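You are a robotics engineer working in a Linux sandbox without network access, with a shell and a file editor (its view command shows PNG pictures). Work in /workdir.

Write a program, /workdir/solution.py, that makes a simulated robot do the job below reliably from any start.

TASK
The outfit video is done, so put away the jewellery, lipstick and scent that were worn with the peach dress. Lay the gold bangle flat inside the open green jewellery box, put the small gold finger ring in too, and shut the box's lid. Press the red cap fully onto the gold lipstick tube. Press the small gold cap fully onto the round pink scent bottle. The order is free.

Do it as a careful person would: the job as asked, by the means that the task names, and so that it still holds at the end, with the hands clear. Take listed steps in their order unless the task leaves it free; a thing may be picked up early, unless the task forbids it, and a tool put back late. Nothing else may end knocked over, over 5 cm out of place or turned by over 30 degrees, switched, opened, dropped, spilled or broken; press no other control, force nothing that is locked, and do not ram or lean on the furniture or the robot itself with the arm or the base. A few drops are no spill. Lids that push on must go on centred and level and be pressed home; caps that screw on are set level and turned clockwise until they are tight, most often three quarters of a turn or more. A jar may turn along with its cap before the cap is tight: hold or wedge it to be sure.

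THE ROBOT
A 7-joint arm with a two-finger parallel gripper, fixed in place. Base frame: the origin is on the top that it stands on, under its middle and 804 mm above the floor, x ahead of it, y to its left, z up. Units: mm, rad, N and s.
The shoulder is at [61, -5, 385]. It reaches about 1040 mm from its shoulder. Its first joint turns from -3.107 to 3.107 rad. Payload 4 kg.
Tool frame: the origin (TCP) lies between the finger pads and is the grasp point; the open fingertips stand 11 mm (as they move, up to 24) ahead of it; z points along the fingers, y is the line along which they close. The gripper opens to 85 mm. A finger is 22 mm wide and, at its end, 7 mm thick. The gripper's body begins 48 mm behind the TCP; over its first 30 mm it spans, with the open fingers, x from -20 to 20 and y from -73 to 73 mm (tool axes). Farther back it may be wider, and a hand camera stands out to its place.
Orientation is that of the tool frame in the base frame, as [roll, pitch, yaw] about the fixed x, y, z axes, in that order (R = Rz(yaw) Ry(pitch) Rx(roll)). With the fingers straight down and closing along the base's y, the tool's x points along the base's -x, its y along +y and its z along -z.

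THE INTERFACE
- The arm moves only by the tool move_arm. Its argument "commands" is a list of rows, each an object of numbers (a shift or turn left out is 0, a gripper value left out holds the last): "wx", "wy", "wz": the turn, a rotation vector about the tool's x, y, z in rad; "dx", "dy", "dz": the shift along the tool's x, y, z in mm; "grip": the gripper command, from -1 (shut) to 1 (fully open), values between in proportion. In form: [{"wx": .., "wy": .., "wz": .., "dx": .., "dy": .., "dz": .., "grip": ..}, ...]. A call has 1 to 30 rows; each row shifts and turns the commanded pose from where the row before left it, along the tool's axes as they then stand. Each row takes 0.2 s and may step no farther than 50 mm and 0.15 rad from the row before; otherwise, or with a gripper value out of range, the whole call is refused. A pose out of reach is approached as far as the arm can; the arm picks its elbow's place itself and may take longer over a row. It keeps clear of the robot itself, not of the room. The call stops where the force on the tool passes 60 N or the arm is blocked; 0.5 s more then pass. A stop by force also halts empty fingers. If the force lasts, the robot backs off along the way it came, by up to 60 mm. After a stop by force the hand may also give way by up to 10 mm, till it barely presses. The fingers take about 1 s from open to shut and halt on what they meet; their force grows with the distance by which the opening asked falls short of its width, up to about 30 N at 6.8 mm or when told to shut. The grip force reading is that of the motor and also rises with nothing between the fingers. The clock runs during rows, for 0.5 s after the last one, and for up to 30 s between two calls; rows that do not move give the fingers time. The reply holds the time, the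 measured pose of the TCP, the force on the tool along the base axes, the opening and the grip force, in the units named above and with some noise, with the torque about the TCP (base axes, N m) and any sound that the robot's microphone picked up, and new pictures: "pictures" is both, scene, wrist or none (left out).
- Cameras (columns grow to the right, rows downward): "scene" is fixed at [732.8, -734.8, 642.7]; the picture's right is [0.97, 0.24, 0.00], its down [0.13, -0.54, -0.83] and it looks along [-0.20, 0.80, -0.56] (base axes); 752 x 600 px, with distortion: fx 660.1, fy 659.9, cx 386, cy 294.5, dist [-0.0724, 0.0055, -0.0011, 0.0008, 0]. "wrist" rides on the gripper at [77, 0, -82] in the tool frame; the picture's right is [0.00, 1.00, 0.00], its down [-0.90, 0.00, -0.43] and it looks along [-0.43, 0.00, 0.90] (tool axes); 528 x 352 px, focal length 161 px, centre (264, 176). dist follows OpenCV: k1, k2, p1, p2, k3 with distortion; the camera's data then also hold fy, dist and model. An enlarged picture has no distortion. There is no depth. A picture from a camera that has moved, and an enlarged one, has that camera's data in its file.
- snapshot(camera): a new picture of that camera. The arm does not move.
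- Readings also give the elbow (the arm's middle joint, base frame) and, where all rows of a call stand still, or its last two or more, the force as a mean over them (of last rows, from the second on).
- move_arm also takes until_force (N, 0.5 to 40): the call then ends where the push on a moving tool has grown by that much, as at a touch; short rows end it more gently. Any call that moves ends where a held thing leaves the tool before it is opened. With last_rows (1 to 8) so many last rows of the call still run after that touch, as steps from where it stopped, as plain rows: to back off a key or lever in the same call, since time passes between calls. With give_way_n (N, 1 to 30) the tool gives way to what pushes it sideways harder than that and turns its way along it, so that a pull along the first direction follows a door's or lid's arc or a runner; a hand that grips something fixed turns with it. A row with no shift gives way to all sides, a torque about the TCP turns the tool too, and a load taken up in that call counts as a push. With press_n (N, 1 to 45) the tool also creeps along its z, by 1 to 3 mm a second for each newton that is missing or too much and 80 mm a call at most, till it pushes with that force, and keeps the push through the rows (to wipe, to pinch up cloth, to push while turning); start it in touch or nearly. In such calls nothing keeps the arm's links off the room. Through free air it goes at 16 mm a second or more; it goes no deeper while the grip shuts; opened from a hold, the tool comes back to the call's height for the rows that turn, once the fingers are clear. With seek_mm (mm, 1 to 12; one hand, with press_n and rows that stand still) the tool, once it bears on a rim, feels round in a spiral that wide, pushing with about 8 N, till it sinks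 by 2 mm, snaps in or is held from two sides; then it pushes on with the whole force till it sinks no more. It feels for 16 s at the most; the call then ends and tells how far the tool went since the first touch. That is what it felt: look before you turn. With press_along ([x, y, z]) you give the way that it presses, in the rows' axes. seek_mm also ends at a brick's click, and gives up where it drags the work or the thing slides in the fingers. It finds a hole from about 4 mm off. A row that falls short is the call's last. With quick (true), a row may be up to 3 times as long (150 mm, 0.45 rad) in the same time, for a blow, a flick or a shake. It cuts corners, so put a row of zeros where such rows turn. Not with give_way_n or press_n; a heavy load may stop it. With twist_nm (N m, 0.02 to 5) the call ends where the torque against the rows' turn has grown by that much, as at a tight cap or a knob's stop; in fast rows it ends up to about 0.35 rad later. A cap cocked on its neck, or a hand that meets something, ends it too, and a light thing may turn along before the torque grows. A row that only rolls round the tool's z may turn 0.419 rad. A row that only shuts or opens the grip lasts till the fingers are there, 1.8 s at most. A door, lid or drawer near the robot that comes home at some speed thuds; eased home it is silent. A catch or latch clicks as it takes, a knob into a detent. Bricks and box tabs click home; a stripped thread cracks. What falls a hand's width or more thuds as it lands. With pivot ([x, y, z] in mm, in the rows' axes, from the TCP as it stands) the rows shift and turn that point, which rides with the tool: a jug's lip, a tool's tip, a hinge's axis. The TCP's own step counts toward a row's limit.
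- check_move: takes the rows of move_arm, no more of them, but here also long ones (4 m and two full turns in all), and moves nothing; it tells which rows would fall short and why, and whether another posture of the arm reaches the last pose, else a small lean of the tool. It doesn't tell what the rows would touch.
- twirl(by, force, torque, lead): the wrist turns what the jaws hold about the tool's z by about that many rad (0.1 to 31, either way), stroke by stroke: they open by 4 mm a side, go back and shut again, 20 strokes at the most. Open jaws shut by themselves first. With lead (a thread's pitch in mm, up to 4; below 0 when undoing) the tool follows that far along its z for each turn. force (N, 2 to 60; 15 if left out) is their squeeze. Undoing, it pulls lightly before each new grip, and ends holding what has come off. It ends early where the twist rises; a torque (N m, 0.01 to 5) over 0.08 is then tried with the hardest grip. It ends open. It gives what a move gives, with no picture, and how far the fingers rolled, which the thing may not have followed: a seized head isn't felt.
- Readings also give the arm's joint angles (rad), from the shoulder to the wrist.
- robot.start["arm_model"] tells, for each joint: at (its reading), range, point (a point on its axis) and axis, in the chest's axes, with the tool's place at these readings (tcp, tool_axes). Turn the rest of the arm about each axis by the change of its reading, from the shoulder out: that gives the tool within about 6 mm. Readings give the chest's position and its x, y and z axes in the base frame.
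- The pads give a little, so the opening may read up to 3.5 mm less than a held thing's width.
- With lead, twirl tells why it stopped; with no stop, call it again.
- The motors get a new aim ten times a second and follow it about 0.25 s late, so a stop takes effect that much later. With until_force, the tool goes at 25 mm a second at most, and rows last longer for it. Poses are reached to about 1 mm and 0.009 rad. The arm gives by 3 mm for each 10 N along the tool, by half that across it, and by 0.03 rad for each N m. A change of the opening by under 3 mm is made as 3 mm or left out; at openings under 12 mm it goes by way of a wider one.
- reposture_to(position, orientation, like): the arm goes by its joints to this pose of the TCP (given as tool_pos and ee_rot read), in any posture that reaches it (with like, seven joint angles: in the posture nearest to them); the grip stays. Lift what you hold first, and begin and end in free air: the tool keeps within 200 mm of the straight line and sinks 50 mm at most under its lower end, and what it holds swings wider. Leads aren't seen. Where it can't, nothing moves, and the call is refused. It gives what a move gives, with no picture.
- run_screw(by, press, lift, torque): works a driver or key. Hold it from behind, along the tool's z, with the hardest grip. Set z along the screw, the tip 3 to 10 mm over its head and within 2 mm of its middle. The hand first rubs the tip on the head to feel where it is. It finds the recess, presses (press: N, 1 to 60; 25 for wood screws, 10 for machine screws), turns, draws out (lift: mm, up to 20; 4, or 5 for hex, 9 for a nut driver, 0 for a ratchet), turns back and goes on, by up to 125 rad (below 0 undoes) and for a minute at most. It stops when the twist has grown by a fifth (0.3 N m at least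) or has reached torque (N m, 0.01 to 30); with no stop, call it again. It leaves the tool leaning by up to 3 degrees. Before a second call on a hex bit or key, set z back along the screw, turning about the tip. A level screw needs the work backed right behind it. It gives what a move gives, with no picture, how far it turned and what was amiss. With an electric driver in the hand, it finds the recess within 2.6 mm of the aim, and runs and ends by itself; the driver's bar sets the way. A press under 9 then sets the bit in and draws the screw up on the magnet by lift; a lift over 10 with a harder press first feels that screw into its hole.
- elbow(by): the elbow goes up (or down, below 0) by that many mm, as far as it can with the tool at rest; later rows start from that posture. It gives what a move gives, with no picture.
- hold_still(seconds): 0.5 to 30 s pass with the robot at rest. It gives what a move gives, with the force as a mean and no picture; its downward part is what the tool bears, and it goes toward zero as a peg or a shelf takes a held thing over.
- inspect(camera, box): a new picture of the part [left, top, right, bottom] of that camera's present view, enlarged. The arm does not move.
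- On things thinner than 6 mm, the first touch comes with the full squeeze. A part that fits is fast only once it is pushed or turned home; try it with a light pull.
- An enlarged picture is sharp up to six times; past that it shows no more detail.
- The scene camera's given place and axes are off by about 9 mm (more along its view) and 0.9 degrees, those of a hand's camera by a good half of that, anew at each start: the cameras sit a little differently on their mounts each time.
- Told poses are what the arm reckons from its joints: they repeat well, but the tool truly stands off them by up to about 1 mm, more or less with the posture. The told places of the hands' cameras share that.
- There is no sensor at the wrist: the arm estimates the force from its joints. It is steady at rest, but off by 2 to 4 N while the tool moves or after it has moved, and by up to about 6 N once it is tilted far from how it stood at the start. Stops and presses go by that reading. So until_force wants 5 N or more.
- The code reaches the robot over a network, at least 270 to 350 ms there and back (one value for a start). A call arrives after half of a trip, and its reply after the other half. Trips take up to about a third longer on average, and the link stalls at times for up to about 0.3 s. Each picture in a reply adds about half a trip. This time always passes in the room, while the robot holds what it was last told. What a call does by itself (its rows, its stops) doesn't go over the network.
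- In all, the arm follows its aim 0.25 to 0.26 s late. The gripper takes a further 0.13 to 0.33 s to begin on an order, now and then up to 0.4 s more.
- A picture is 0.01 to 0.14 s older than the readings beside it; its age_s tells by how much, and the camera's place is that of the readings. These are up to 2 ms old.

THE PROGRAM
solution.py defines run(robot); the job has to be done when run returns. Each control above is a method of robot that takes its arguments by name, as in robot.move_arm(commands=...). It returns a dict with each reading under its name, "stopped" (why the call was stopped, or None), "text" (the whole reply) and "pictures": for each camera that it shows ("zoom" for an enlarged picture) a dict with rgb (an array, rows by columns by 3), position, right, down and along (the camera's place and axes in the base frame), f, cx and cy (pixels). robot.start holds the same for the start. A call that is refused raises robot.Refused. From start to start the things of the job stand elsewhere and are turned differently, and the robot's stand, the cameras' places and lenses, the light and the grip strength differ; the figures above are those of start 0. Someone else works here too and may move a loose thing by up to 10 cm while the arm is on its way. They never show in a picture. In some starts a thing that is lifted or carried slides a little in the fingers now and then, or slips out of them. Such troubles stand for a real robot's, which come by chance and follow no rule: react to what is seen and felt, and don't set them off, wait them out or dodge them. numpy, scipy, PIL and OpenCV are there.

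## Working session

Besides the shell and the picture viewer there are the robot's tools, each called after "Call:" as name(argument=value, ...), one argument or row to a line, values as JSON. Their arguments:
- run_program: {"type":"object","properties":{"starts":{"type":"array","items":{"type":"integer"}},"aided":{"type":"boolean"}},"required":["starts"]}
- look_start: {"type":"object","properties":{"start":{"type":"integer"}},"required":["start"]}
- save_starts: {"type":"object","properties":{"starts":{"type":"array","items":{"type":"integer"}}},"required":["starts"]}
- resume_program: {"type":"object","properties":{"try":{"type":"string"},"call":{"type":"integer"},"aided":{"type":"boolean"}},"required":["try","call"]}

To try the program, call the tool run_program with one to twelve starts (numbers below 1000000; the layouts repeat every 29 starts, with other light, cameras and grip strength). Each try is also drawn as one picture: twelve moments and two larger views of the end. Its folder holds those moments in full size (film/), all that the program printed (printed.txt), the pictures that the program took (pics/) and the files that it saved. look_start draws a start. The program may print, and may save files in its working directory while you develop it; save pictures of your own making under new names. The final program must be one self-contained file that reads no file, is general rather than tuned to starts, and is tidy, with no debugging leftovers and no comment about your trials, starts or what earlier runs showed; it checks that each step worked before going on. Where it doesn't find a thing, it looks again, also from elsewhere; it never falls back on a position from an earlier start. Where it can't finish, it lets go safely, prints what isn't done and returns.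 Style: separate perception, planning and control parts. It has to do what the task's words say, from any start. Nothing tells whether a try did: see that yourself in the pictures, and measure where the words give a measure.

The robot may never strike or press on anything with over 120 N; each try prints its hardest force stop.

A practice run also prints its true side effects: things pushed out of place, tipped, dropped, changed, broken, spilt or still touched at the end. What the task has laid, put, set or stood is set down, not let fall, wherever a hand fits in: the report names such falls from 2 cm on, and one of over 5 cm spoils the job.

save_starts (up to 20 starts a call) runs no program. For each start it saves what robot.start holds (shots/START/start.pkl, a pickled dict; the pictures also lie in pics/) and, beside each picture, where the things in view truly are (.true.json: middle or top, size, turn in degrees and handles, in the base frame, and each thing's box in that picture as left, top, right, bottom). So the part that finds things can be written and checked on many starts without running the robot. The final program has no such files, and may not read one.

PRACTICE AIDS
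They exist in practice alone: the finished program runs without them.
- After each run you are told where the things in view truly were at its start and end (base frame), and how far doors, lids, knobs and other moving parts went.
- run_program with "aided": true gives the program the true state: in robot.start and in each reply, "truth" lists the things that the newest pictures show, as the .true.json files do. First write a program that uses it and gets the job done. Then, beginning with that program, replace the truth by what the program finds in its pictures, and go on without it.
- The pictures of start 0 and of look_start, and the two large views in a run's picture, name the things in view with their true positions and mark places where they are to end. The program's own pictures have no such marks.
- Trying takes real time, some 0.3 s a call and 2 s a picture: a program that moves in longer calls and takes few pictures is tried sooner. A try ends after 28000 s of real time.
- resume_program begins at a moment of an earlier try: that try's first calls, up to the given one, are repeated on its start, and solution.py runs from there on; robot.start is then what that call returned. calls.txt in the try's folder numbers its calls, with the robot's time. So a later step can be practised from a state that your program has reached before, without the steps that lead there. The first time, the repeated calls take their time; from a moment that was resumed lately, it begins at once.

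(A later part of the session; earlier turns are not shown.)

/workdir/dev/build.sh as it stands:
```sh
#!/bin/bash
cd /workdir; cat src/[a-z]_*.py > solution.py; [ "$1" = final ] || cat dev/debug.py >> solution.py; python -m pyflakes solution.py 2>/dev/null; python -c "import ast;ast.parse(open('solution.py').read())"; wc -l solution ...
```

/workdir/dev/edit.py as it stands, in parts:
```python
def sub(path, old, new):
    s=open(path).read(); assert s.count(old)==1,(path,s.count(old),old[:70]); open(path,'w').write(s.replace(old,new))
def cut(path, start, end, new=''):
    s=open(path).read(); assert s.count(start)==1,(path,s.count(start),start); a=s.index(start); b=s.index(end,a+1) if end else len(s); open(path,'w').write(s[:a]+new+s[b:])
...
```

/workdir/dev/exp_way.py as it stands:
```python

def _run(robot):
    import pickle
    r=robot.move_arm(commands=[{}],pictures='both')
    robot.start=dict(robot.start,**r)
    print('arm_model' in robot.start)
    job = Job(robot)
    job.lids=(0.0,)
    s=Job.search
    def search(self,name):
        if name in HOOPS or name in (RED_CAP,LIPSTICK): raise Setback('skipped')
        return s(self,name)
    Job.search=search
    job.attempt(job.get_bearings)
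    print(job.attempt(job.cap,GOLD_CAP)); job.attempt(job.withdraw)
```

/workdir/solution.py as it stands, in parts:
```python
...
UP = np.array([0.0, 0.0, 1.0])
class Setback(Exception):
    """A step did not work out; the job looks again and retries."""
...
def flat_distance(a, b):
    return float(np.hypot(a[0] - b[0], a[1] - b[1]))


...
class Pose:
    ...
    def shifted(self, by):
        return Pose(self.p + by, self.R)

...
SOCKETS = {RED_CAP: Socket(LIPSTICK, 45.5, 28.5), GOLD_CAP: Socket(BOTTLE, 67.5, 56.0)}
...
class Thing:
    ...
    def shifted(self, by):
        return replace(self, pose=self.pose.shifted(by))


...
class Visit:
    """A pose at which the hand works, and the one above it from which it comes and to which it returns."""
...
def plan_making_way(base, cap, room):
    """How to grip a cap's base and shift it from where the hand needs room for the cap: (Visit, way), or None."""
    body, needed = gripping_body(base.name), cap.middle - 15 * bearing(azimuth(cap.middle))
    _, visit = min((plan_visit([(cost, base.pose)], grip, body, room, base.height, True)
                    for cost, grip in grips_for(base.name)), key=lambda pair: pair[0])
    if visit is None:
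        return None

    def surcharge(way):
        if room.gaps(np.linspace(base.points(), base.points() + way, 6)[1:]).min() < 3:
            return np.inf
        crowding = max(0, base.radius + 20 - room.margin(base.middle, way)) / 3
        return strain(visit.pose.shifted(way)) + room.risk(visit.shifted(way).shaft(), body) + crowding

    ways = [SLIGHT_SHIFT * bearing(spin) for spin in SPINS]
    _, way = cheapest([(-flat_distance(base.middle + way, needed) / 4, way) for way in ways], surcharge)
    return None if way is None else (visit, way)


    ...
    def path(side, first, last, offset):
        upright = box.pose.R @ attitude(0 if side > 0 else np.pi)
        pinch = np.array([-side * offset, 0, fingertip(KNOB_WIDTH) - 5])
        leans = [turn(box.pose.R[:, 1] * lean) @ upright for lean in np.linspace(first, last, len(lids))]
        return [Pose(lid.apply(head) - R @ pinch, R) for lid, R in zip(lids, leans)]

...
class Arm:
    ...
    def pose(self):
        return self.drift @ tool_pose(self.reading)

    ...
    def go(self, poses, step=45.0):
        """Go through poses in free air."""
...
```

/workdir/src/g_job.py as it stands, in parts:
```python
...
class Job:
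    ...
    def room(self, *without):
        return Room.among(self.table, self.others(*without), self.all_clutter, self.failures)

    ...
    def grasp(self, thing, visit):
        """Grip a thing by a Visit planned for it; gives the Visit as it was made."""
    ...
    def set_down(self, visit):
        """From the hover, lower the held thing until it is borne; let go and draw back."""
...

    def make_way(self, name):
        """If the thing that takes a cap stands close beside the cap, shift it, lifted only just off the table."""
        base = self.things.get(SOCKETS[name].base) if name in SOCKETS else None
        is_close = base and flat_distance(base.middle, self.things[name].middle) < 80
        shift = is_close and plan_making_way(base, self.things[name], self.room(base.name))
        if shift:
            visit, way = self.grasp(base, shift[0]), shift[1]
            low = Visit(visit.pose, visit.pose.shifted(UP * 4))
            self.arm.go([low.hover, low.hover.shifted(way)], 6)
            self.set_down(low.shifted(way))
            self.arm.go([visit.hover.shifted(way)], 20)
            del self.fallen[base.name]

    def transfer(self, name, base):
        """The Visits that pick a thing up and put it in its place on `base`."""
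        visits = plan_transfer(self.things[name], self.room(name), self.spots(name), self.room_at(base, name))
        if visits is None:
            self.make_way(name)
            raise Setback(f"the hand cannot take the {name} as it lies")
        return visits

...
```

```bash
cd /workdir; dev/build.sh final; python dev/lint.py | grep -v "unused local"; awk 'length>120' solution.py | head; cat src/a_head.py src/c_vision.py src/d_cameras.py
```

```text
2191 solution.py
unused ['run']
long []
"""Put the bangle and the ring into the jewellery box, shut it, and cap the lipstick and the scent.

Parts: shapes and geometry, perception, planning, control, and the job that ties them together.
Units are mm, rad and N; places are in the base frame unless a name says otherwise.
"""
import copy
import itertools
from contextlib import suppress
from dataclasses import dataclass, replace
from functools import cached_property, lru_cache

import cv2
import numpy as np
from scipy.optimize import least_squares
from scipy.spatial import ConvexHull, cKDTree
from scipy.spatial.transform import Rotation

UP = np.array([0.0, 0.0, 1.0])


class Setback(Exception):
    """A step did not work out; the job looks again and retries."""


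# ======================================================================================
# Perception
# ======================================================================================

# How far a colour's tint has to drop across an outline for that to count as an edge.
EDGE_CONTRAST = {"gold": 0.13, "red": 0.2, "pink": 0.2, "green": 0.12}


class View:
    """A picture without distortion, and the camera that took it."""

    def __init__(self, rgb, pose, f, centre):
        self.rgb, self.pose, self.f, self.centre = rgb, pose, f, np.asarray(centre, float)

    @classmethod
    def of(cls, picture):
        """The view of a picture as the robot gives it."""
        rgb, f, cx, cy = picture["rgb"], picture["f"], picture["cx"], picture["cy"]
        if "dist" in picture:
            lens = np.array([[f, 0, cx], [0, picture.get("fy", f), cy], [0, 0, 1]])
            ideal = np.array([[f, 0, cx], [0, f, cy], [0, 0, 1]])
            rgb = cv2.undistort(rgb, lens, np.asarray(picture["dist"], float), None, ideal)
        axes = Rotation.from_matrix(np.column_stack([picture["right"], picture["down"], picture["along"]]))
        return cls(rgb, Pose(np.asarray(picture["position"], float), axes.as_matrix()), f, (cx - 0.5, cy - 0.5))

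    @classmethod
    def joined(cls, tiles):
        """One view from equally enlarged parts of a camera's picture."""
        centre = np.max([tile.centre for tile in tiles], axis=0)
        corners = [np.round(centre - tile.centre).astype(int) for tile in tiles]
        width, height = np.max(corners, axis=0) + tiles[0].size
        rgb = np.zeros((height, width, 3), np.uint8)
        for tile, (left, top) in zip(tiles, corners):
            rgb[top:top + tile.size[1], left:left + tile.size[0]] = tile.rgb
        return cls(rgb, tiles[0].pose, tiles[0].f, centre)

    @property
    def size(self):
        return np.array(self.rgb.shape[1::-1])

    def placed(self, pose):
        """The same picture with the camera's pose given in another frame."""
        view = copy.copy(self)
        view.pose = pose
        return view

    def project(self, points):
        local = self.pose.local(points)
        return self.centre + self.f * local[..., :2] / np.maximum(local[..., 2:], 1e-3)

    def depth(self, point):
        return self.pose.local(point)[2]

    def contains(self, pixels, margin=0):
        return np.all((pixels >= margin) & (pixels <= self.size - 1 - margin), axis=-1)

    def at_height(self, pixel, z):
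        """Where the ray of a pixel comes down to a height; None if it does not."""
        ray = self.pose.R @ np.append((np.asarray(pixel) - self.centre) / self.f, 1)
        if ray[2] > -0.1 or z > self.pose.p[2]:
            return None
        return self.pose.p + ray * (z - self.pose.p[2]) / ray[2]

    def slid(self, thing, z):
        """A thing moved along the line of sight until its middle is at a height."""
        return thing.shifted(self.at_height(self.project(thing.middle), z) - thing.middle)

    @cached_property
    def tints(self):
        """For each colour a map that grows with likeness to it, whatever the brightness."""
        light = np.log(cv2.GaussianBlur(self.rgb.astype(np.float32), (0, 0), 0.7) + 12)
        warm, yellow = light[..., 0] - light[..., 1], light[..., 1] - light[..., 2]
        return {"gold": yellow, "red": warm, "pink": warm - yellow, "green": -warm}

    @cached_property
    def colours(self):
        """For each colour a map from 0 to 1 of how surely a pixel has it."""
        def ramp(values, low, high):
            return np.clip((values - low) / (high - low), 0, 1)

        def around(values):
            small = cv2.resize(values, None, fx=1 / 8, fy=1 / 8, interpolation=cv2.INTER_AREA)
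            small = cv2.medianBlur(np.clip(small * 100 + 100, 0, 255).astype(np.uint8), 25)
            return (cv2.resize(small, tuple(self.size)).astype(np.float32) - 100) / 100

        warm, yellow, pink = self.tints["red"], self.tints["gold"], self.tints["pink"]
        return {"gold": ramp(yellow - around(yellow), 0.08, 0.26) * ramp(yellow, 0.25, 0.45) * ramp(-pink, -0.05, 0.15),
                "red": ramp(warm, 0.55, 0.8) * ramp(pink, 0.3, 0.6),
                "pink": ramp(pink, 0.25, 0.45) * ramp(-yellow, -0.2, -0.05) * ramp(warm, 0.2, 0.35),
                "green": ramp(-warm, -0.04, 0.08)}


def paint(view, thing, corner, size):
    """Masks, by colour, of the visible parts of a thing in a window of the view."""
    parts = sorted(thing.parts(), key=lambda part: -np.linalg.norm(part[1].mean(0) - view.pose.p))
    masks = {colour: np.zeros(size[::-1], np.uint8) for colour, _ in parts}
    for colour, points in parts:
        hull = cv2.convexHull(np.round((view.project(points) - corner) * 16).astype(np.int32))
        for name, mask in masks.items():
            cv2.fillConvexPoly(mask, hull, 255 * (name == colour), cv2.LINE_8, 4)
    return {colour: mask > 0 for colour, mask in masks.items()}


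def stencil(view, thing):
    """Weights, by colour, that sum a colour inside a thing's outline less that around it; and their corner."""
    pixels = view.project(thing.points())
    extent = np.ptp(pixels, axis=0)
    if extent.max() < 6 or extent.max() > view.size.max():
        return None, None
    rim = int(np.clip(0.12 * extent.min(), 2, 12))
    corner = np.floor(pixels.min(0)).astype(int) - rim - 1
    masks = paint(view, thing, corner, tuple(np.ceil(extent).astype(int) + 2 * rim + 3))
    whole = np.any(list(masks.values()), axis=0)
    near = cv2.distanceTransform((~whole).astype(np.uint8), cv2.DIST_L2, 3)
    band = (near > 1) & (near <= rim + 1)
    shares = {colour: np.sqrt(mask.sum()) for colour, mask in masks.items() if mask.any()}
    weights = {colour: (masks[colour] / masks[colour].sum() - band / band.sum()) * share / sum(shares.values())
               for colour, share in shares.items()}
    return {colour: weight.astype(np.float32) for colour, weight in weights.items()}, corner


def window(image, corner, size):
    """A part of an image, with zeros where it lies outside."""
    shift = np.float32([[1, 0, -corner[0]], [0, 1, -corner[1]]])
    return cv2.warpAffine(image, shift, (int(size[0]), int(size[1])), flags=cv2.INTER_NEAREST)


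def match(view, colours, thing, reach):
    """Slide a thing level by up to `reach` pixels to where it fits the colours best: (score, thing)."""
    weights, corner = stencil(view, thing)
    if weights is None:
        return 0.0, thing
    size = np.array(next(iter(weights.values())).shape[::-1]) + 2 * reach
    scores = sum(cv2.matchTemplate(window(colours[colour], corner - reach, size), weight, cv2.TM_CCORR)
                 for colour, weight in weights.items())
    _, score, _, best = cv2.minMaxLoc(scores)
    middle = view.at_height(view.project(thing.middle) + best - reach, thing.middle[2])
    return (0.0, thing) if middle is None else (score, thing.shifted(middle - thing.middle))


def detect(view, colours, guesses, allowed, keep=3):
    """The best places, as (score, thing), for a thing that stands in one of the guessed attitudes."""
    cell = 32
    main = colours[SHAPES[guesses[0].name][0][0]]
    mass = cv2.boxFilter(main, -1, (2 * cell, 2 * cell), normalize=False)
    found = []
    for pixel in itertools.product(*(range(cell, side + cell, 2 * cell) for side in view.size)):
        pixel = np.minimum(pixel, view.size - 1)
        if mass[pixel[1], pixel[0]] < 10:
            continue
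        for guess in guesses:
            middle = view.at_height(pixel, guess.middle[2])
            if middle is not None and allowed(middle, 2 * cell * view.depth(middle) / view.f):
                score, thing = match(view, colours, guess.shifted(middle - guess.middle), cell + 4)
                if score > 0.15:
                    found.append((score, thing))
    found = [match(view, colours, thing, 8) for _, thing in sorted(found, key=lambda hit: -hit[0])[:8 * keep]]
    best = []
    for score, thing in sorted(found, key=lambda hit: -hit[0]):
        is_new = all(flat_distance(thing.middle, other.middle) > thing.radius for _, other in best)
        if is_new and allowed(thing.middle, 0):
            best.append((score, thing))
    return best[:keep]


@dataclass
class Outline:
    """Points on the predicted outline of a thing, and the edges that the picture shows near them."""
    ends: np.ndarray      # pairs of indices into the thing's points
    along: np.ndarray     # how far each outline point lies from the first to the second
    normals: np.ndarray
    edges: np.ndarray
    seen: np.ndarray      # whether an edge was found
    trust: np.ndarray

    def misfit(self, pixels):
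        points = pixels[self.ends[:, 0]] * (1 - self.along[:, None]) + pixels[self.ends[:, 1]] * self.along[:, None]
        return np.sum((points - self.edges) * self.normals, axis=1)


def find_edges(tint, points, normals, reach, contrast):
    """Along each normal, where the tint drops most clearly near the point: (offsets, found)."""
    offsets = np.arange(-reach - 3, reach + 3.01, 0.5)
    grid = (points[:, None] + offsets[None, :, None] * normals[:, None]).astype(np.float32)
    profile = cv2.remap(tint, grid[..., 0], grid[..., 1], cv2.INTER_LINEAR, borderMode=cv2.BORDER_REPLICATE)
    drop = profile[:, :-10] - profile[:, 10:]
    slope = profile[:, 3:-7] - profile[:, 7:-3]
    offsets = offsets[5:-5]
    merit = np.minimum(slope, 2 * contrast) + 0.3 * slope
    merit *= (1 - 0.5 * (offsets / (reach + 1)) ** 2) * (drop > contrast)
    peaks = (slope[:, 1:-1] >= slope[:, :-2]) & (slope[:, 1:-1] > slope[:, 2:])
    merit = merit[:, 1:-1] * peaks
    rows, best = np.arange(len(points)), merit.argmax(1) + 1
    before, at, after = (slope[rows, best + k] for k in (-1, 0, 1))
    shift = (before - after) / np.minimum(before - 2 * at + after, -1e-6) / 2
    return offsets[best] + 0.5 * np.clip(shift, -1, 1), merit.max(1) > 0.4 * contrast


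def may_hide(screen, points, view):
    """Whether a convex point set may stand between the camera and any of the points."""
    faces = ConvexHull(screen).equations
    eye, nearest = faces[:, :3] @ view.pose.p + faces[:, 3], (points @ faces[:, :3].T + faces[:, 3]).min(0)
    return view.pose.local(screen)[:, 2].min() > 5 and not np.any((eye > 0) & (nearest > -5))


def trace(view, thing, reach, screens):
    """The Outline of a thing, left out where its own parts or the `screens` (convex point sets) hide it."""
    parts = thing.parts()
    starts = np.cumsum([0] + [len(points) for _, points in parts])
    parts += [(None, screen) for screen in screens if may_hide(screen, thing.points(), view)]
    pixels = [view.project(points) for _, points in parts]
    ranges = [np.linalg.norm(points.mean(0) - view.pose.p) for _, points in parts]
    hulls = [cv2.convexHull(p.astype(np.float32), returnPoints=False)[:, 0] for p in pixels]
    sides = []
    for p, hull in zip(pixels, hulls):
        step = p[np.roll(hull, -1)] - p[hull]
        length = np.maximum(np.linalg.norm(step, axis=1), 1e-9)
        sides.append((p[hull], step, length, step[:, ::-1] * [1, -1] / length[:, None]))
    pieces = []
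    for k, (colour, _) in enumerate(parts[:len(starts) - 1]):
        first, step, length, normal = sides[k]
        total = np.append(0, np.cumsum(length))
        marks = np.arange(1.0, total[-1], max(2.5, total[-1] / 300))
        side = np.searchsorted(total, marks) - 1
        along = (marks - total[side]) / length[side]
        points = first[side] + step[side] * along[:, None]
        shown = view.contains(points, 3)
        for j, (other, _) in enumerate(parts):
            if j != k and (other == colour or ranges[j] < ranges[k]):
                beyond = points + 1.5 * normal[side]
                shown &= np.max(beyond @ sides[j][3].T - np.sum(sides[j][0] * sides[j][3], axis=1), axis=1) > 0.3
        if shown.any():
            side, along, points = side[shown], along[shown], points[shown]
            offsets, seen = find_edges(view.tints[colour], points, normal[side], reach, EDGE_CONTRAST[colour])
            ends = np.column_stack([hulls[k][side], np.roll(hulls[k], -1)[side]]) + starts[k]
            # Glass has no crisp outline: its colour tells the bottle, but only the neck places it.
            trust = np.full(len(seen), 0.002 if colour == "pink" else 0.2)
            pieces.append((ends, along, normal[side], points + offsets[:, None] * normal[side], seen, trust))
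    return Outline(*map(np.concatenate, zip(*pieces))) if pieces else None


@dataclass
class Fit:
    """A thing as fitted to some views."""
    thing: Thing
    support: float        # the share of the outline that lies on an edge, in the view where that is least


def fit(views, thing, freedom, slack, screens=()):
    """Move a thing until its outline lies on the edges of the views.

    `freedom` is how far it may be off in each value of Thing.nudged (0 holds that value), and `slack` how
    far its outline may be off at first.
    """
    spread = np.pad(np.array(freedom, float), (0, 7 - len(freedom)))
    units = np.diag(spread)[spread > 0]
    scales = [view.f / max(view.depth(thing.middle), 20) for view in views]

    def misfits(values):
        points = thing.nudged(values @ units).points()
        return [outline.misfit(view.project(points)) for view, outline in zip(views, outlines)]

    values = np.zeros(len(units))
    for reach in [*np.geomspace(slack, 0.4, 6), 0.4]:
        reaches = [max(2.5, reach * scale) for scale in scales]
        outlines = [trace(view, thing.nudged(values @ units), pixels, screens) for view, pixels in zip(views, reaches)]
        if not all(outline and outline.seen.any() for outline in outlines):
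            return Fit(thing, 0.0)
        seen = np.concatenate([outline.seen for outline in outlines])
        widths = np.repeat(reaches, [len(outline.seen) for outline in outlines]) / 3
        trust = np.concatenate([outline.trust for outline in outlines])[seen]
        for _ in range(3):
            errors, *probes = [(np.concatenate(misfits(values + step)) / widths)[seen]
                               for step in [0, *1e-3 * np.eye(len(values))]]
            slopes = (np.column_stack(probes) - errors[:, None]) / 1e-3
            weights = trust / (1 + errors ** 2)
            normal = slopes.T @ (slopes * weights[:, None]) + np.eye(len(values))
            values = values - np.linalg.solve(normal, slopes.T @ (weights * errors) + values)
    support = min(np.average(outline.seen & (np.abs(errors) < max(1.5, 0.7 * scale)), weights=outline.trust)
                  for outline, errors, scale in zip(outlines, misfits(values), scales))
    return Fit(thing.nudged(values @ units), float(support))


def guesses_for(name, z, lids=(LID_OPEN,)):
    """The attitudes in which a thing may stand on a surface at height z."""
    if name == BOX:
        return [Thing(name, level(UP * z, yaw), lid) for yaw in np.radians(np.arange(0, 360, 15)) for lid in lids]
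    return [Thing(name, level(UP * z))]


def fallen_guesses(name, z, box):
    """The attitudes in which a thing may have come to rest after a fall; `box` is the box, if near."""
    def resting(R, height):
        thing = Thing(name, Pose(np.zeros(3), R))
        return thing.shifted(UP * (height - thing.points()[:, 2].min()))

    if name in SOCKETS:
        attitudes = [np.eye(3)] + [turn(bearing(yaw) * np.pi / 2) for yaw in np.radians(np.arange(0, 180, 15))]
        heights = (0, BOX_FLOOR if box.lid > LID_SHUT else LID_TOP) if box else (0,)
        return [resting(R, z + height) for R in attitudes for height in heights]
    guesses = [resting(np.eye(3), z + height) for height in (0, BOX_FLOOR, 16, 27, 38, BOX_HEIGHT)]
    if box:
        guesses += [resting(turn(box.pose.R @ bearing(side) * lean), z + BOX_FLOOR / 2)
                    for side in np.radians((0, 90, 180, 270)) for lean in (0.65, 1.0)]
    return guesses


def within_reach(point, margin=0.0):
    """Whether a place lies on the part of the table that the arm works on."""
    distance = flat_distance(point, SHOULDER)
    slack = margin / max(distance, 1.0)
    return 140 - margin < distance < 1090 + margin and -0.9 - slack < azimuth(point) < 2.15 + slack


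def unexplained(view, others):
    """The view's colour maps without what the other things account for."""
    colours = {colour: likeness.copy() for colour, likeness in view.colours.items()}
    for other in others:
        if view.pose.local(other.points())[:, 2].min() > 20:
            spread = 2 * int(np.ceil(4 * view.f / view.depth(other.middle))) + 1
            for colour, mask in paint(view, other, np.zeros(2), tuple(view.size)).items():
                colours[colour][cv2.dilate(mask.astype(np.uint8), np.ones((spread, spread))) > 0] = 0
    return colours


def candidates(view, guesses, others, allowed=within_reach):
    """Where a thing may be in a view, the likeliest place first."""
    return [thing for score, thing in detect(view, unexplained(view, others), guesses, allowed) if score > 0.3]


def survey(view, z):
    """For each thing its candidates in one view; each thing's best accounts for its colours."""
    found = {}
    for name in SHAPES:
        found[name] = candidates(view, guesses_for(name, z), [things[0] for things in found.values() if things])
    return found


def skew_of(view, things):
    """By how much, over its focal length, a view shows the things beside where they are."""
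    shifts = []
    for thing in things:
        score, matched = match(view, view.colours, thing, int(35 * view.f / view.depth(thing.middle)))
        if score > 0.4:
            shifts.append(view.project(matched.middle) - view.project(thing.middle))
    return np.median(shifts, axis=0) / view.f if shifts else None


def displaced(view, thing, others):
    """The thing at another place nearby, if a view plainly shows it there rather than at its own; else None."""
    colours, scale = unexplained(view, others), view.f / view.depth(thing.middle)
    (here, _), (there, moved) = (match(view, colours, thing, int(reach * scale)) for reach in (12, 115))
    return moved if there > max(0.36, here + 0.22) and flat_distance(moved.middle, thing.middle) < 130 else None


def screens_of(things):
    """Point sets of the box's walls and lid, which may hide other things."""
    return [screen for thing in things if thing.name == BOX for screen in thing.screens()]


def shown_share(view, screens, points):
    """The share of the points that a view would show past the screens."""
    hulls = [cv2.convexHull(view.project(screen).astype(np.float32)) for screen in screens]
    pixels = view.project(points)
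    free = [all(cv2.pointPolygonTest(hull, pixel, False) < 0 for hull in hulls) for pixel in pixels.tolist()]
    return np.mean(view.contains(pixels) & free)


def rate(views, thing, others, slack, height_slack, tilt_slack=0.0, support=0.5):
    """The thing fitted to the views near where it is thought to be, and a merit that is over 0 if it is there.

    `support` is the share of a small thing's outline that has to be seen.
    """
    view = views[-1]
    reach = int(slack * view.f / view.depth(thing.middle)) + 1
    score, matched = match(view, unexplained(view, others), thing, reach)
    if thing.name == BOX:
        result = fit(views, matched, (8, 8, height_slack, 0, 0, 0.1, 0.1), 10)
        return min(result.support - 0.4, score - 0.25), result.thing
    freedom = (4, 4, height_slack, tilt_slack, tilt_slack, 0.2 * (abs(thing.axis[2]) < 0.95))
    result = fit(views, matched if score > 0.25 else thing, freedom, 3, screens_of(others))
    return min(3 * (result.support - support), result.support + score - 0.85), result.thing


def confirm(views, thing, others, slack, height_slack, support=0.55):
    """The thing fitted to the views; None if they do not show it near where it is thought to be."""
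    merit, fitted = rate(views, thing, others, slack, height_slack, support=support)
    return fitted if merit > 0 else None


def is_unmoved(view, thing, screens, tolerance):
    """Whether what the view shows of a thing past the screens lies where it should."""
    result = fit([view], thing, (2, 2, 0.5, 0, 0, 0.02 * (thing.name == BOX)), 1.5 * tolerance, screens)
    is_seen = result.support > (0.3 if thing.name == BOX else 0.45)
    return is_seen and flat_distance(result.thing.middle, thing.middle) < tolerance


def hollowness(view, cap, height):
    """How much darker the end of a cap at that height is in its middle than at its rim, and how squarely it is seen."""
    def brightness(*radii):
        pixels = view.project(cap.pose.apply(lathe(*((radius, height) for radius in radii))))[None].astype(np.float32)
        return np.median(cv2.remap(view.rgb.max(axis=2), pixels[..., 0], pixels[..., 1], cv2.INTER_LINEAR))

    toward = view.pose.p - cap.middle
    facing = cap.axis @ toward / np.linalg.norm(toward) * (1 if height else -1)
    return 1 - brightness(3, 5, 6.5) / (max(brightness(cap.radius - 0.7), brightness(cap.radius - 1.2)) + 1.0), facing


def interpret(views, place, guesses, others):
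    """How a fallen thing lies near a place, of all the guesses; None if none fits the views."""
    def rated(guess):
        height_slack, tilt_slack = (3, 0.2) if guess.name in HOOPS else (0.5, 0)
        placed = views[-1].slid(guess.shifted(place - guess.middle), guess.middle[2])
        return rate(views, placed, others, 12, height_slack, tilt_slack)

    merit, thing = max(map(rated, guesses), key=lambda pair: pair[0])
    if merit <= 0:
        return None
    if thing.name in HOOPS and thing.axis[2] > np.cos(0.14):
        thing = Thing(thing.name, level(thing.middle - UP * thing.height / 2))
    if thing.name in SOCKETS:
        ends = [(*hollowness(view, thing, height), height) for view in views for height in (0, thing.height)]
        hollow, _, height = max(ends, key=lambda end: end[1])
        if (hollow > 0.25) == (height > 0):
            thing = thing.nudged(np.concatenate([np.zeros(3), np.pi * thing.pose.R[:, 0], [0]]))
    return thing


def outline_shift(view, thing, other):
    """How far apart the outlines of a thing at two poses are, across the line of sight."""
    ways = np.array([bearing(angle)[:2] for angle in np.linspace(0, 2 * np.pi, 12, endpoint=False)])
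    first, second = ((view.project(each.points()) @ ways.T).max(0) for each in (thing, other))
    return np.abs(first - second).max() * view.depth(thing.middle) / view.f


def clutter_in(view, z, known, hand):
    """Places on the table at which the view shows edges that neither the known things nor the hand explain."""
    scale = view.f / max(view.pose.p[2] - z, 50)
    light = np.log(cv2.GaussianBlur(view.rgb.astype(np.float32), (0, 0), max(1.0, 1.2 * scale)) + 12)
    slope = np.hypot(*np.gradient(light, axis=(0, 1))).max(axis=2) * scale
    explained = np.zeros(slope.shape, np.uint8)
    for thing in known:
        if view.pose.local(thing.points())[:, 2].min() > 20:
            for mask in paint(view, thing, np.zeros(2), tuple(view.size)).values():
                explained[mask] = 1
    for point in hand[view.pose.local(hand)[:, 2] > 20]:
        pixel = np.round(view.project(point)).astype(int).tolist()
        cv2.circle(explained, pixel, int(view.f * 5 / view.depth(point)), 1, -1)
    spread = 2 * int(7 * scale) + 1
    rows, columns = np.nonzero((slope > 0.035) & (cv2.dilate(explained, np.ones((spread, spread))) == 0))
    every = max(1, len(rows) // 1500)
    places = [view.at_height(pixel, z) for pixel in zip(columns[::every], rows[::every])]
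    return np.array([place[:2] for place in places if place is not None]).reshape(-1, 2)


def table_edge(clutter, places):
    """The longest line of clutter near the places that has them all on one side, as a frame whose x points out."""
    best, edge = 20, None
    for angle in np.radians(np.arange(360)):
        frame = level(max(places, key=lambda place: place @ bearing(angle)), angle)
        out, along = ((clutter - frame.p[:2]) @ frame.R[:2, :2]).T
        counts, steps, _ = np.histogram2d(out, along, (np.arange(10, 200, 8), np.arange(-1200, 1200, 20)))
        lengths = np.count_nonzero(counts, axis=1) - steps[:-1] / 20
        if lengths.max() > best:
            best, edge = lengths.max(), frame.shifted(bearing(angle) * steps[lengths.argmax()])
    return edge


def joint_screws(start, joints):
    """For each joint at these readings, how the hand shifts and turns per radian of it."""
    model, screws = start["arm_model"], []
    link = Pose(np.array(start["chest position"], float), np.transpose(start["chest axes"]))
    for point, axis, angle in zip(np.array(model["point"]), np.array(model["axis"]), np.subtract(joints, model["at"])):
        screws.append([*np.cross(link.apply(point), link.R @ axis), *link.R @ axis])
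        swing = turn(axis * angle)
        link = link @ Pose(point - swing @ point, swing)
    return np.array(screws)


def drift_of(offsets, screws):
    """The small move from where the arm reckons its hand to be to where it is, with the joints off by `offsets`."""
    shift, swing = np.split(offsets @ screws, 2)
    return Pose(shift, turn(swing))


def solve_calibration(sightings, point):
    """Reconcile the hand camera's sightings of one point, each given as (view, joint screws, pixel).

    Gives how the camera sits off its told pose, how far the joints are off their readings, the point, and
    by how much each sighting misses it.
    """
    spread = np.repeat([30, 10, 5, 8, 0.01, 0.002], [2, 1, 2, 1, 3, 7])

    def unpack(values):
        shift, place, twist, offsets = np.split(values * spread, [3, 6, 9])
        return Pose(place, turn(twist)), offsets, point + shift

    def misses(values):
        mount, offsets, moved = unpack(values)
        return np.array([(view.placed(drift_of(offsets, screws) @ view.pose @ mount).project(moved) - pixel)
                         * view.depth(point) / view.f for view, screws, pixel in sightings])

    values = np.zeros(len(spread))
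    for tolerance in (2.0, 0.7, 0.25):
        values = least_squares(lambda v: np.append(misses(v) / tolerance, v), values, loss="cauchy").x
    return *unpack(values), np.linalg.norm(misses(values), axis=1)


class Cameras:
    """Takes pictures and hands them on as Views, with the hand camera's mount and the arm's drift allowed for."""

    def __init__(self, robot, arm):
        self.robot, self.arm = robot, arm
        self.whole = {name: View.of(picture) for name, picture in robot.start["pictures"].items()}
        self.told_seat = tool_pose(robot.start).inverse() @ self.whole["wrist"].pose
        self.mount = ORIGIN
        self.scene_skew = None

    @property
    def seat(self):
        """The hand camera's pose in the tool frame."""
        return self.told_seat @ self.mount

    def prospect(self, tool):
        """The hand camera's whole field of view with the tool at a pose, for planning."""
        return self.whole["wrist"].placed(tool @ self.seat)

    def enlarged(self, camera, corner, size):
        box = [int(value) for value in (*corner, *(corner + size))]
        view = View.of(self.robot.inspect(camera=camera, box=box)["pictures"]["zoom"])
        return view.placed(self.arm.drift @ view.pose @ self.mount) if camera == "wrist" else view

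    def overview(self, camera):
        """All that a camera sees, in finer detail than its plain picture."""
        whole = self.whole[camera].size
        part = np.round(whole * 0.55).astype(int)
        corners = itertools.product(*((0, rest) for rest in whole - part))
        return View.joined([self.enlarged(camera, np.array(corner), part) for corner in corners])

    def glance(self):
        """The scene camera's plain picture, with its measured skew allowed for."""
        view = View.of(self.robot.snapshot(camera="scene")["pictures"]["scene"])
        return View(view.rgb, view.pose, view.f, view.centre + self.scene_skew * view.f)

    def close_up(self, point, radius):
        """The hand camera's view of a ball about a point."""
        whole = self.prospect(self.arm.pose)
        share = np.clip(2.3 * whole.f * radius / max(whole.depth(point), 20) / whole.size[1], 1 / 6, 1)
        size = np.round(whole.size * share).astype(int)
        return self.enlarged("wrist", np.clip(np.round(whole.project(point) - size / 2), 0, whole.size - size), size)
```

```bash
cd /workdir; python - <<'E'
import sys; sys.path.insert(0,'dev')
from edit import *
sub(J,'''        """The Visits that pick a thing up and put it in its place on `base`."""
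''','''        """The Visits that pick a thing up and put it in its place on `base`; failing those, way is made for a retry."""
''')
cut(J,'    def make_way','    def transfer','''    def make_way(self, name):
        """If the thing that takes a cap stands close beside the cap, shift it, lifted only just off the table."""
        cap, base = self.things[name], name in SOCKETS and self.things.get(SOCKETS[name].base)
        if not base or flat_distance(base.middle, cap.middle) > 80:
            return
        visit, way = plan_making_way(base, cap, self.room(base.name))
        visit = self.grasp(base, visit)
        low = Visit(visit.pose, visit.pose.shifted(UP * 4))
        self.arm.go([low.hover, low.hover.shifted(way)], 6)
        self.set_down(low.shifted(way))
        del self.fallen[base.name]
        self.arm.go([visit.hover.shifted(way)], 20)

''')
sub(J,"in its place on `base`; failing those, way is made for a retry.","in its place on `base`; without any, it makes way for a retry.")
sub(P,"needs room for the cap: (Visit, way), or None.","needs room for the cap: (Visit, way).")
sub(P,"""key=lambda pair: pair[0])
    if visit is None:
        return None

    def surcharge(way):""","""key=lambda pair: pair[0])
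    if visit is None:
        raise Setback(f"the {base.name} is in the way, and the hand cannot take it")

    def surcharge(way):""")
sub(P,"""    return None if way is None else (visit, way)
""","""    if way is None:
        raise Setback(f"the {base.name} is in the way, and there is no room to shift it")
    return visit, way
""")
E
sed -i 's/The Visits that pick a thing up and put it in its place on `base`; without any, it makes way for a retry\./The Visits that pick a thing up and put it in its place on `base`; if there are none, it makes way./' src/g_job.py
dev/build.sh final; python dev/lint.py | grep -v "unused local"; dev/build.sh; cat dev/exp_way.py >> solution.py
```

```text
2193 solution.py
unused ['run']
long []
2288 solution.py
```

Call:
resume_program(
  try="048_start317",
  call=267,
  aided=true,
)

```text
start 317: the program ran to its end; ended at 698 s after 147 calls; force stops 0; side effects: none; picture: runs/053_start317/film.png
truly, at the start (base frame, mm): bangle middle [788.0, -87.0, -1.0], turned -142.0 degrees; jewellery box top [525.0, 33.0, 2.0], turned 152.0 degrees; ring middle [675.0, 4.0, -2.0], turned -170.0 degrees; jewellery box middle [525.0, 33.0, 21.0], turned 152.0 degrees; jewellery box lid middle [463.0, 65.0, 105.0], turned to 100.0 degrees (shut 0.0, open 100.0); red lipstick middle [474.0, 188.0, 28.0], turned 77.0 degrees; rose scent bottle middle [846.0, -317.0, 31.0], turned 5.0 degrees; boot lace end middle [280.0, -412.0, 177.0]; polish lid middle [481.0, -170.0, 11.0], turned 135.0 degrees; boot lace end middle [224.0, -357.0, 177.0]; boot lace end middle [205.0, -331.0, 177.0]; polish tin middle [481.0, -170.0, 4.0], turned 135.0 degrees; shoe brush middle [371.0, -194.0, 16.0], turned 140.0 degrees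; polish dauber middle [424.0, -99.0, 33.0], turned 135.0 degrees; boot lace end middle [150.0, -275.0, 177.0]; laced boot middle [263.0, -377.0, 114.0], turned -135.0 degrees
truly, at the end (base frame, mm): jewellery box middle [523.0, 33.0, 21.0], turned 152.0 degrees; jewellery box lid middle [526.0, 32.0, 52.0], turned to -0.0 degrees (shut 0.0, open 100.0); red lipstick middle [473.0, 188.0, 28.0], turned 77.0 degrees; rose scent bottle middle [825.0, -212.0, 31.0], turned 3.0 degrees; rose scent cap middle [825.0, -212.0, 63.0], turned 91.0 degrees; polish lid middle [481.0, -170.0, 11.0], turned 135.0 degrees; polish tin middle [481.0, -170.0, 4.0], turned 135.0 degrees; third bench drawer middle [551.0, -67.0, -131.0], slid to -0.0 (shut 0.0, open 340.0); polish dauber middle [424.0, -99.0, 33.0], turned 135.0 degrees; shoe brush middle [371.0, -194.0, 16.0], turned 140.0 degrees; second bench drawer middle [908.0, -424.0, -131.0], slid to 0.0 (shut 0.0, open 340.0); red lipstick cap middle [473.0, 188.0, 45.0], turned 120.0 degrees
truly, parts that move: jewellery box lid turns from 0 (shut) to 100 (open) degrees: 100 at the start, -0 to 100 on the way, -0 at the end; second bench drawer slides from 0 (shut) to 340 (open) mm: 0 at the start, 0 to 0 on the way, 0 at the end; third bench drawer slides from 0 (shut) to 340 (open) mm: -0 at the start, -0 to -0 on the way, -0 at the end
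True
Looking round: skipped.
Looking round: skipped.
Looking round: skipped.
Looking round: skipped.
Setback: the hand camera could not be calibrated.
Looking round: skipped.
Looking round: skipped.
Looking round: skipped.
Looking round: skipped.
Setback: the hand camera could not be calibrated.
Looking round: skipped.
Looking round: skipped.
Looking round: skipped.
Looking round: skipped.
Setback: the hand camera could not be calibrated.
Looking round: skipped.
Looking round: skipped.
Looking round: skipped.
Looking round: skipped.
Setback: the hand camera could not be calibrated.
Setback: the hand cannot take the gold cap as it lies.
True
```

```bash
cd /workdir; dev/build.sh final; cp solution.py dev/final_b.py; rm -rf dev/src_b; cp -r src dev/src_b; md5sum solution.py; grep -n "open(\|pickle\|truth\|_log" solution.py
```

```text
2193 solution.py
bca62d93b10622e24a0ec330dec5b2bb  solution.py
```

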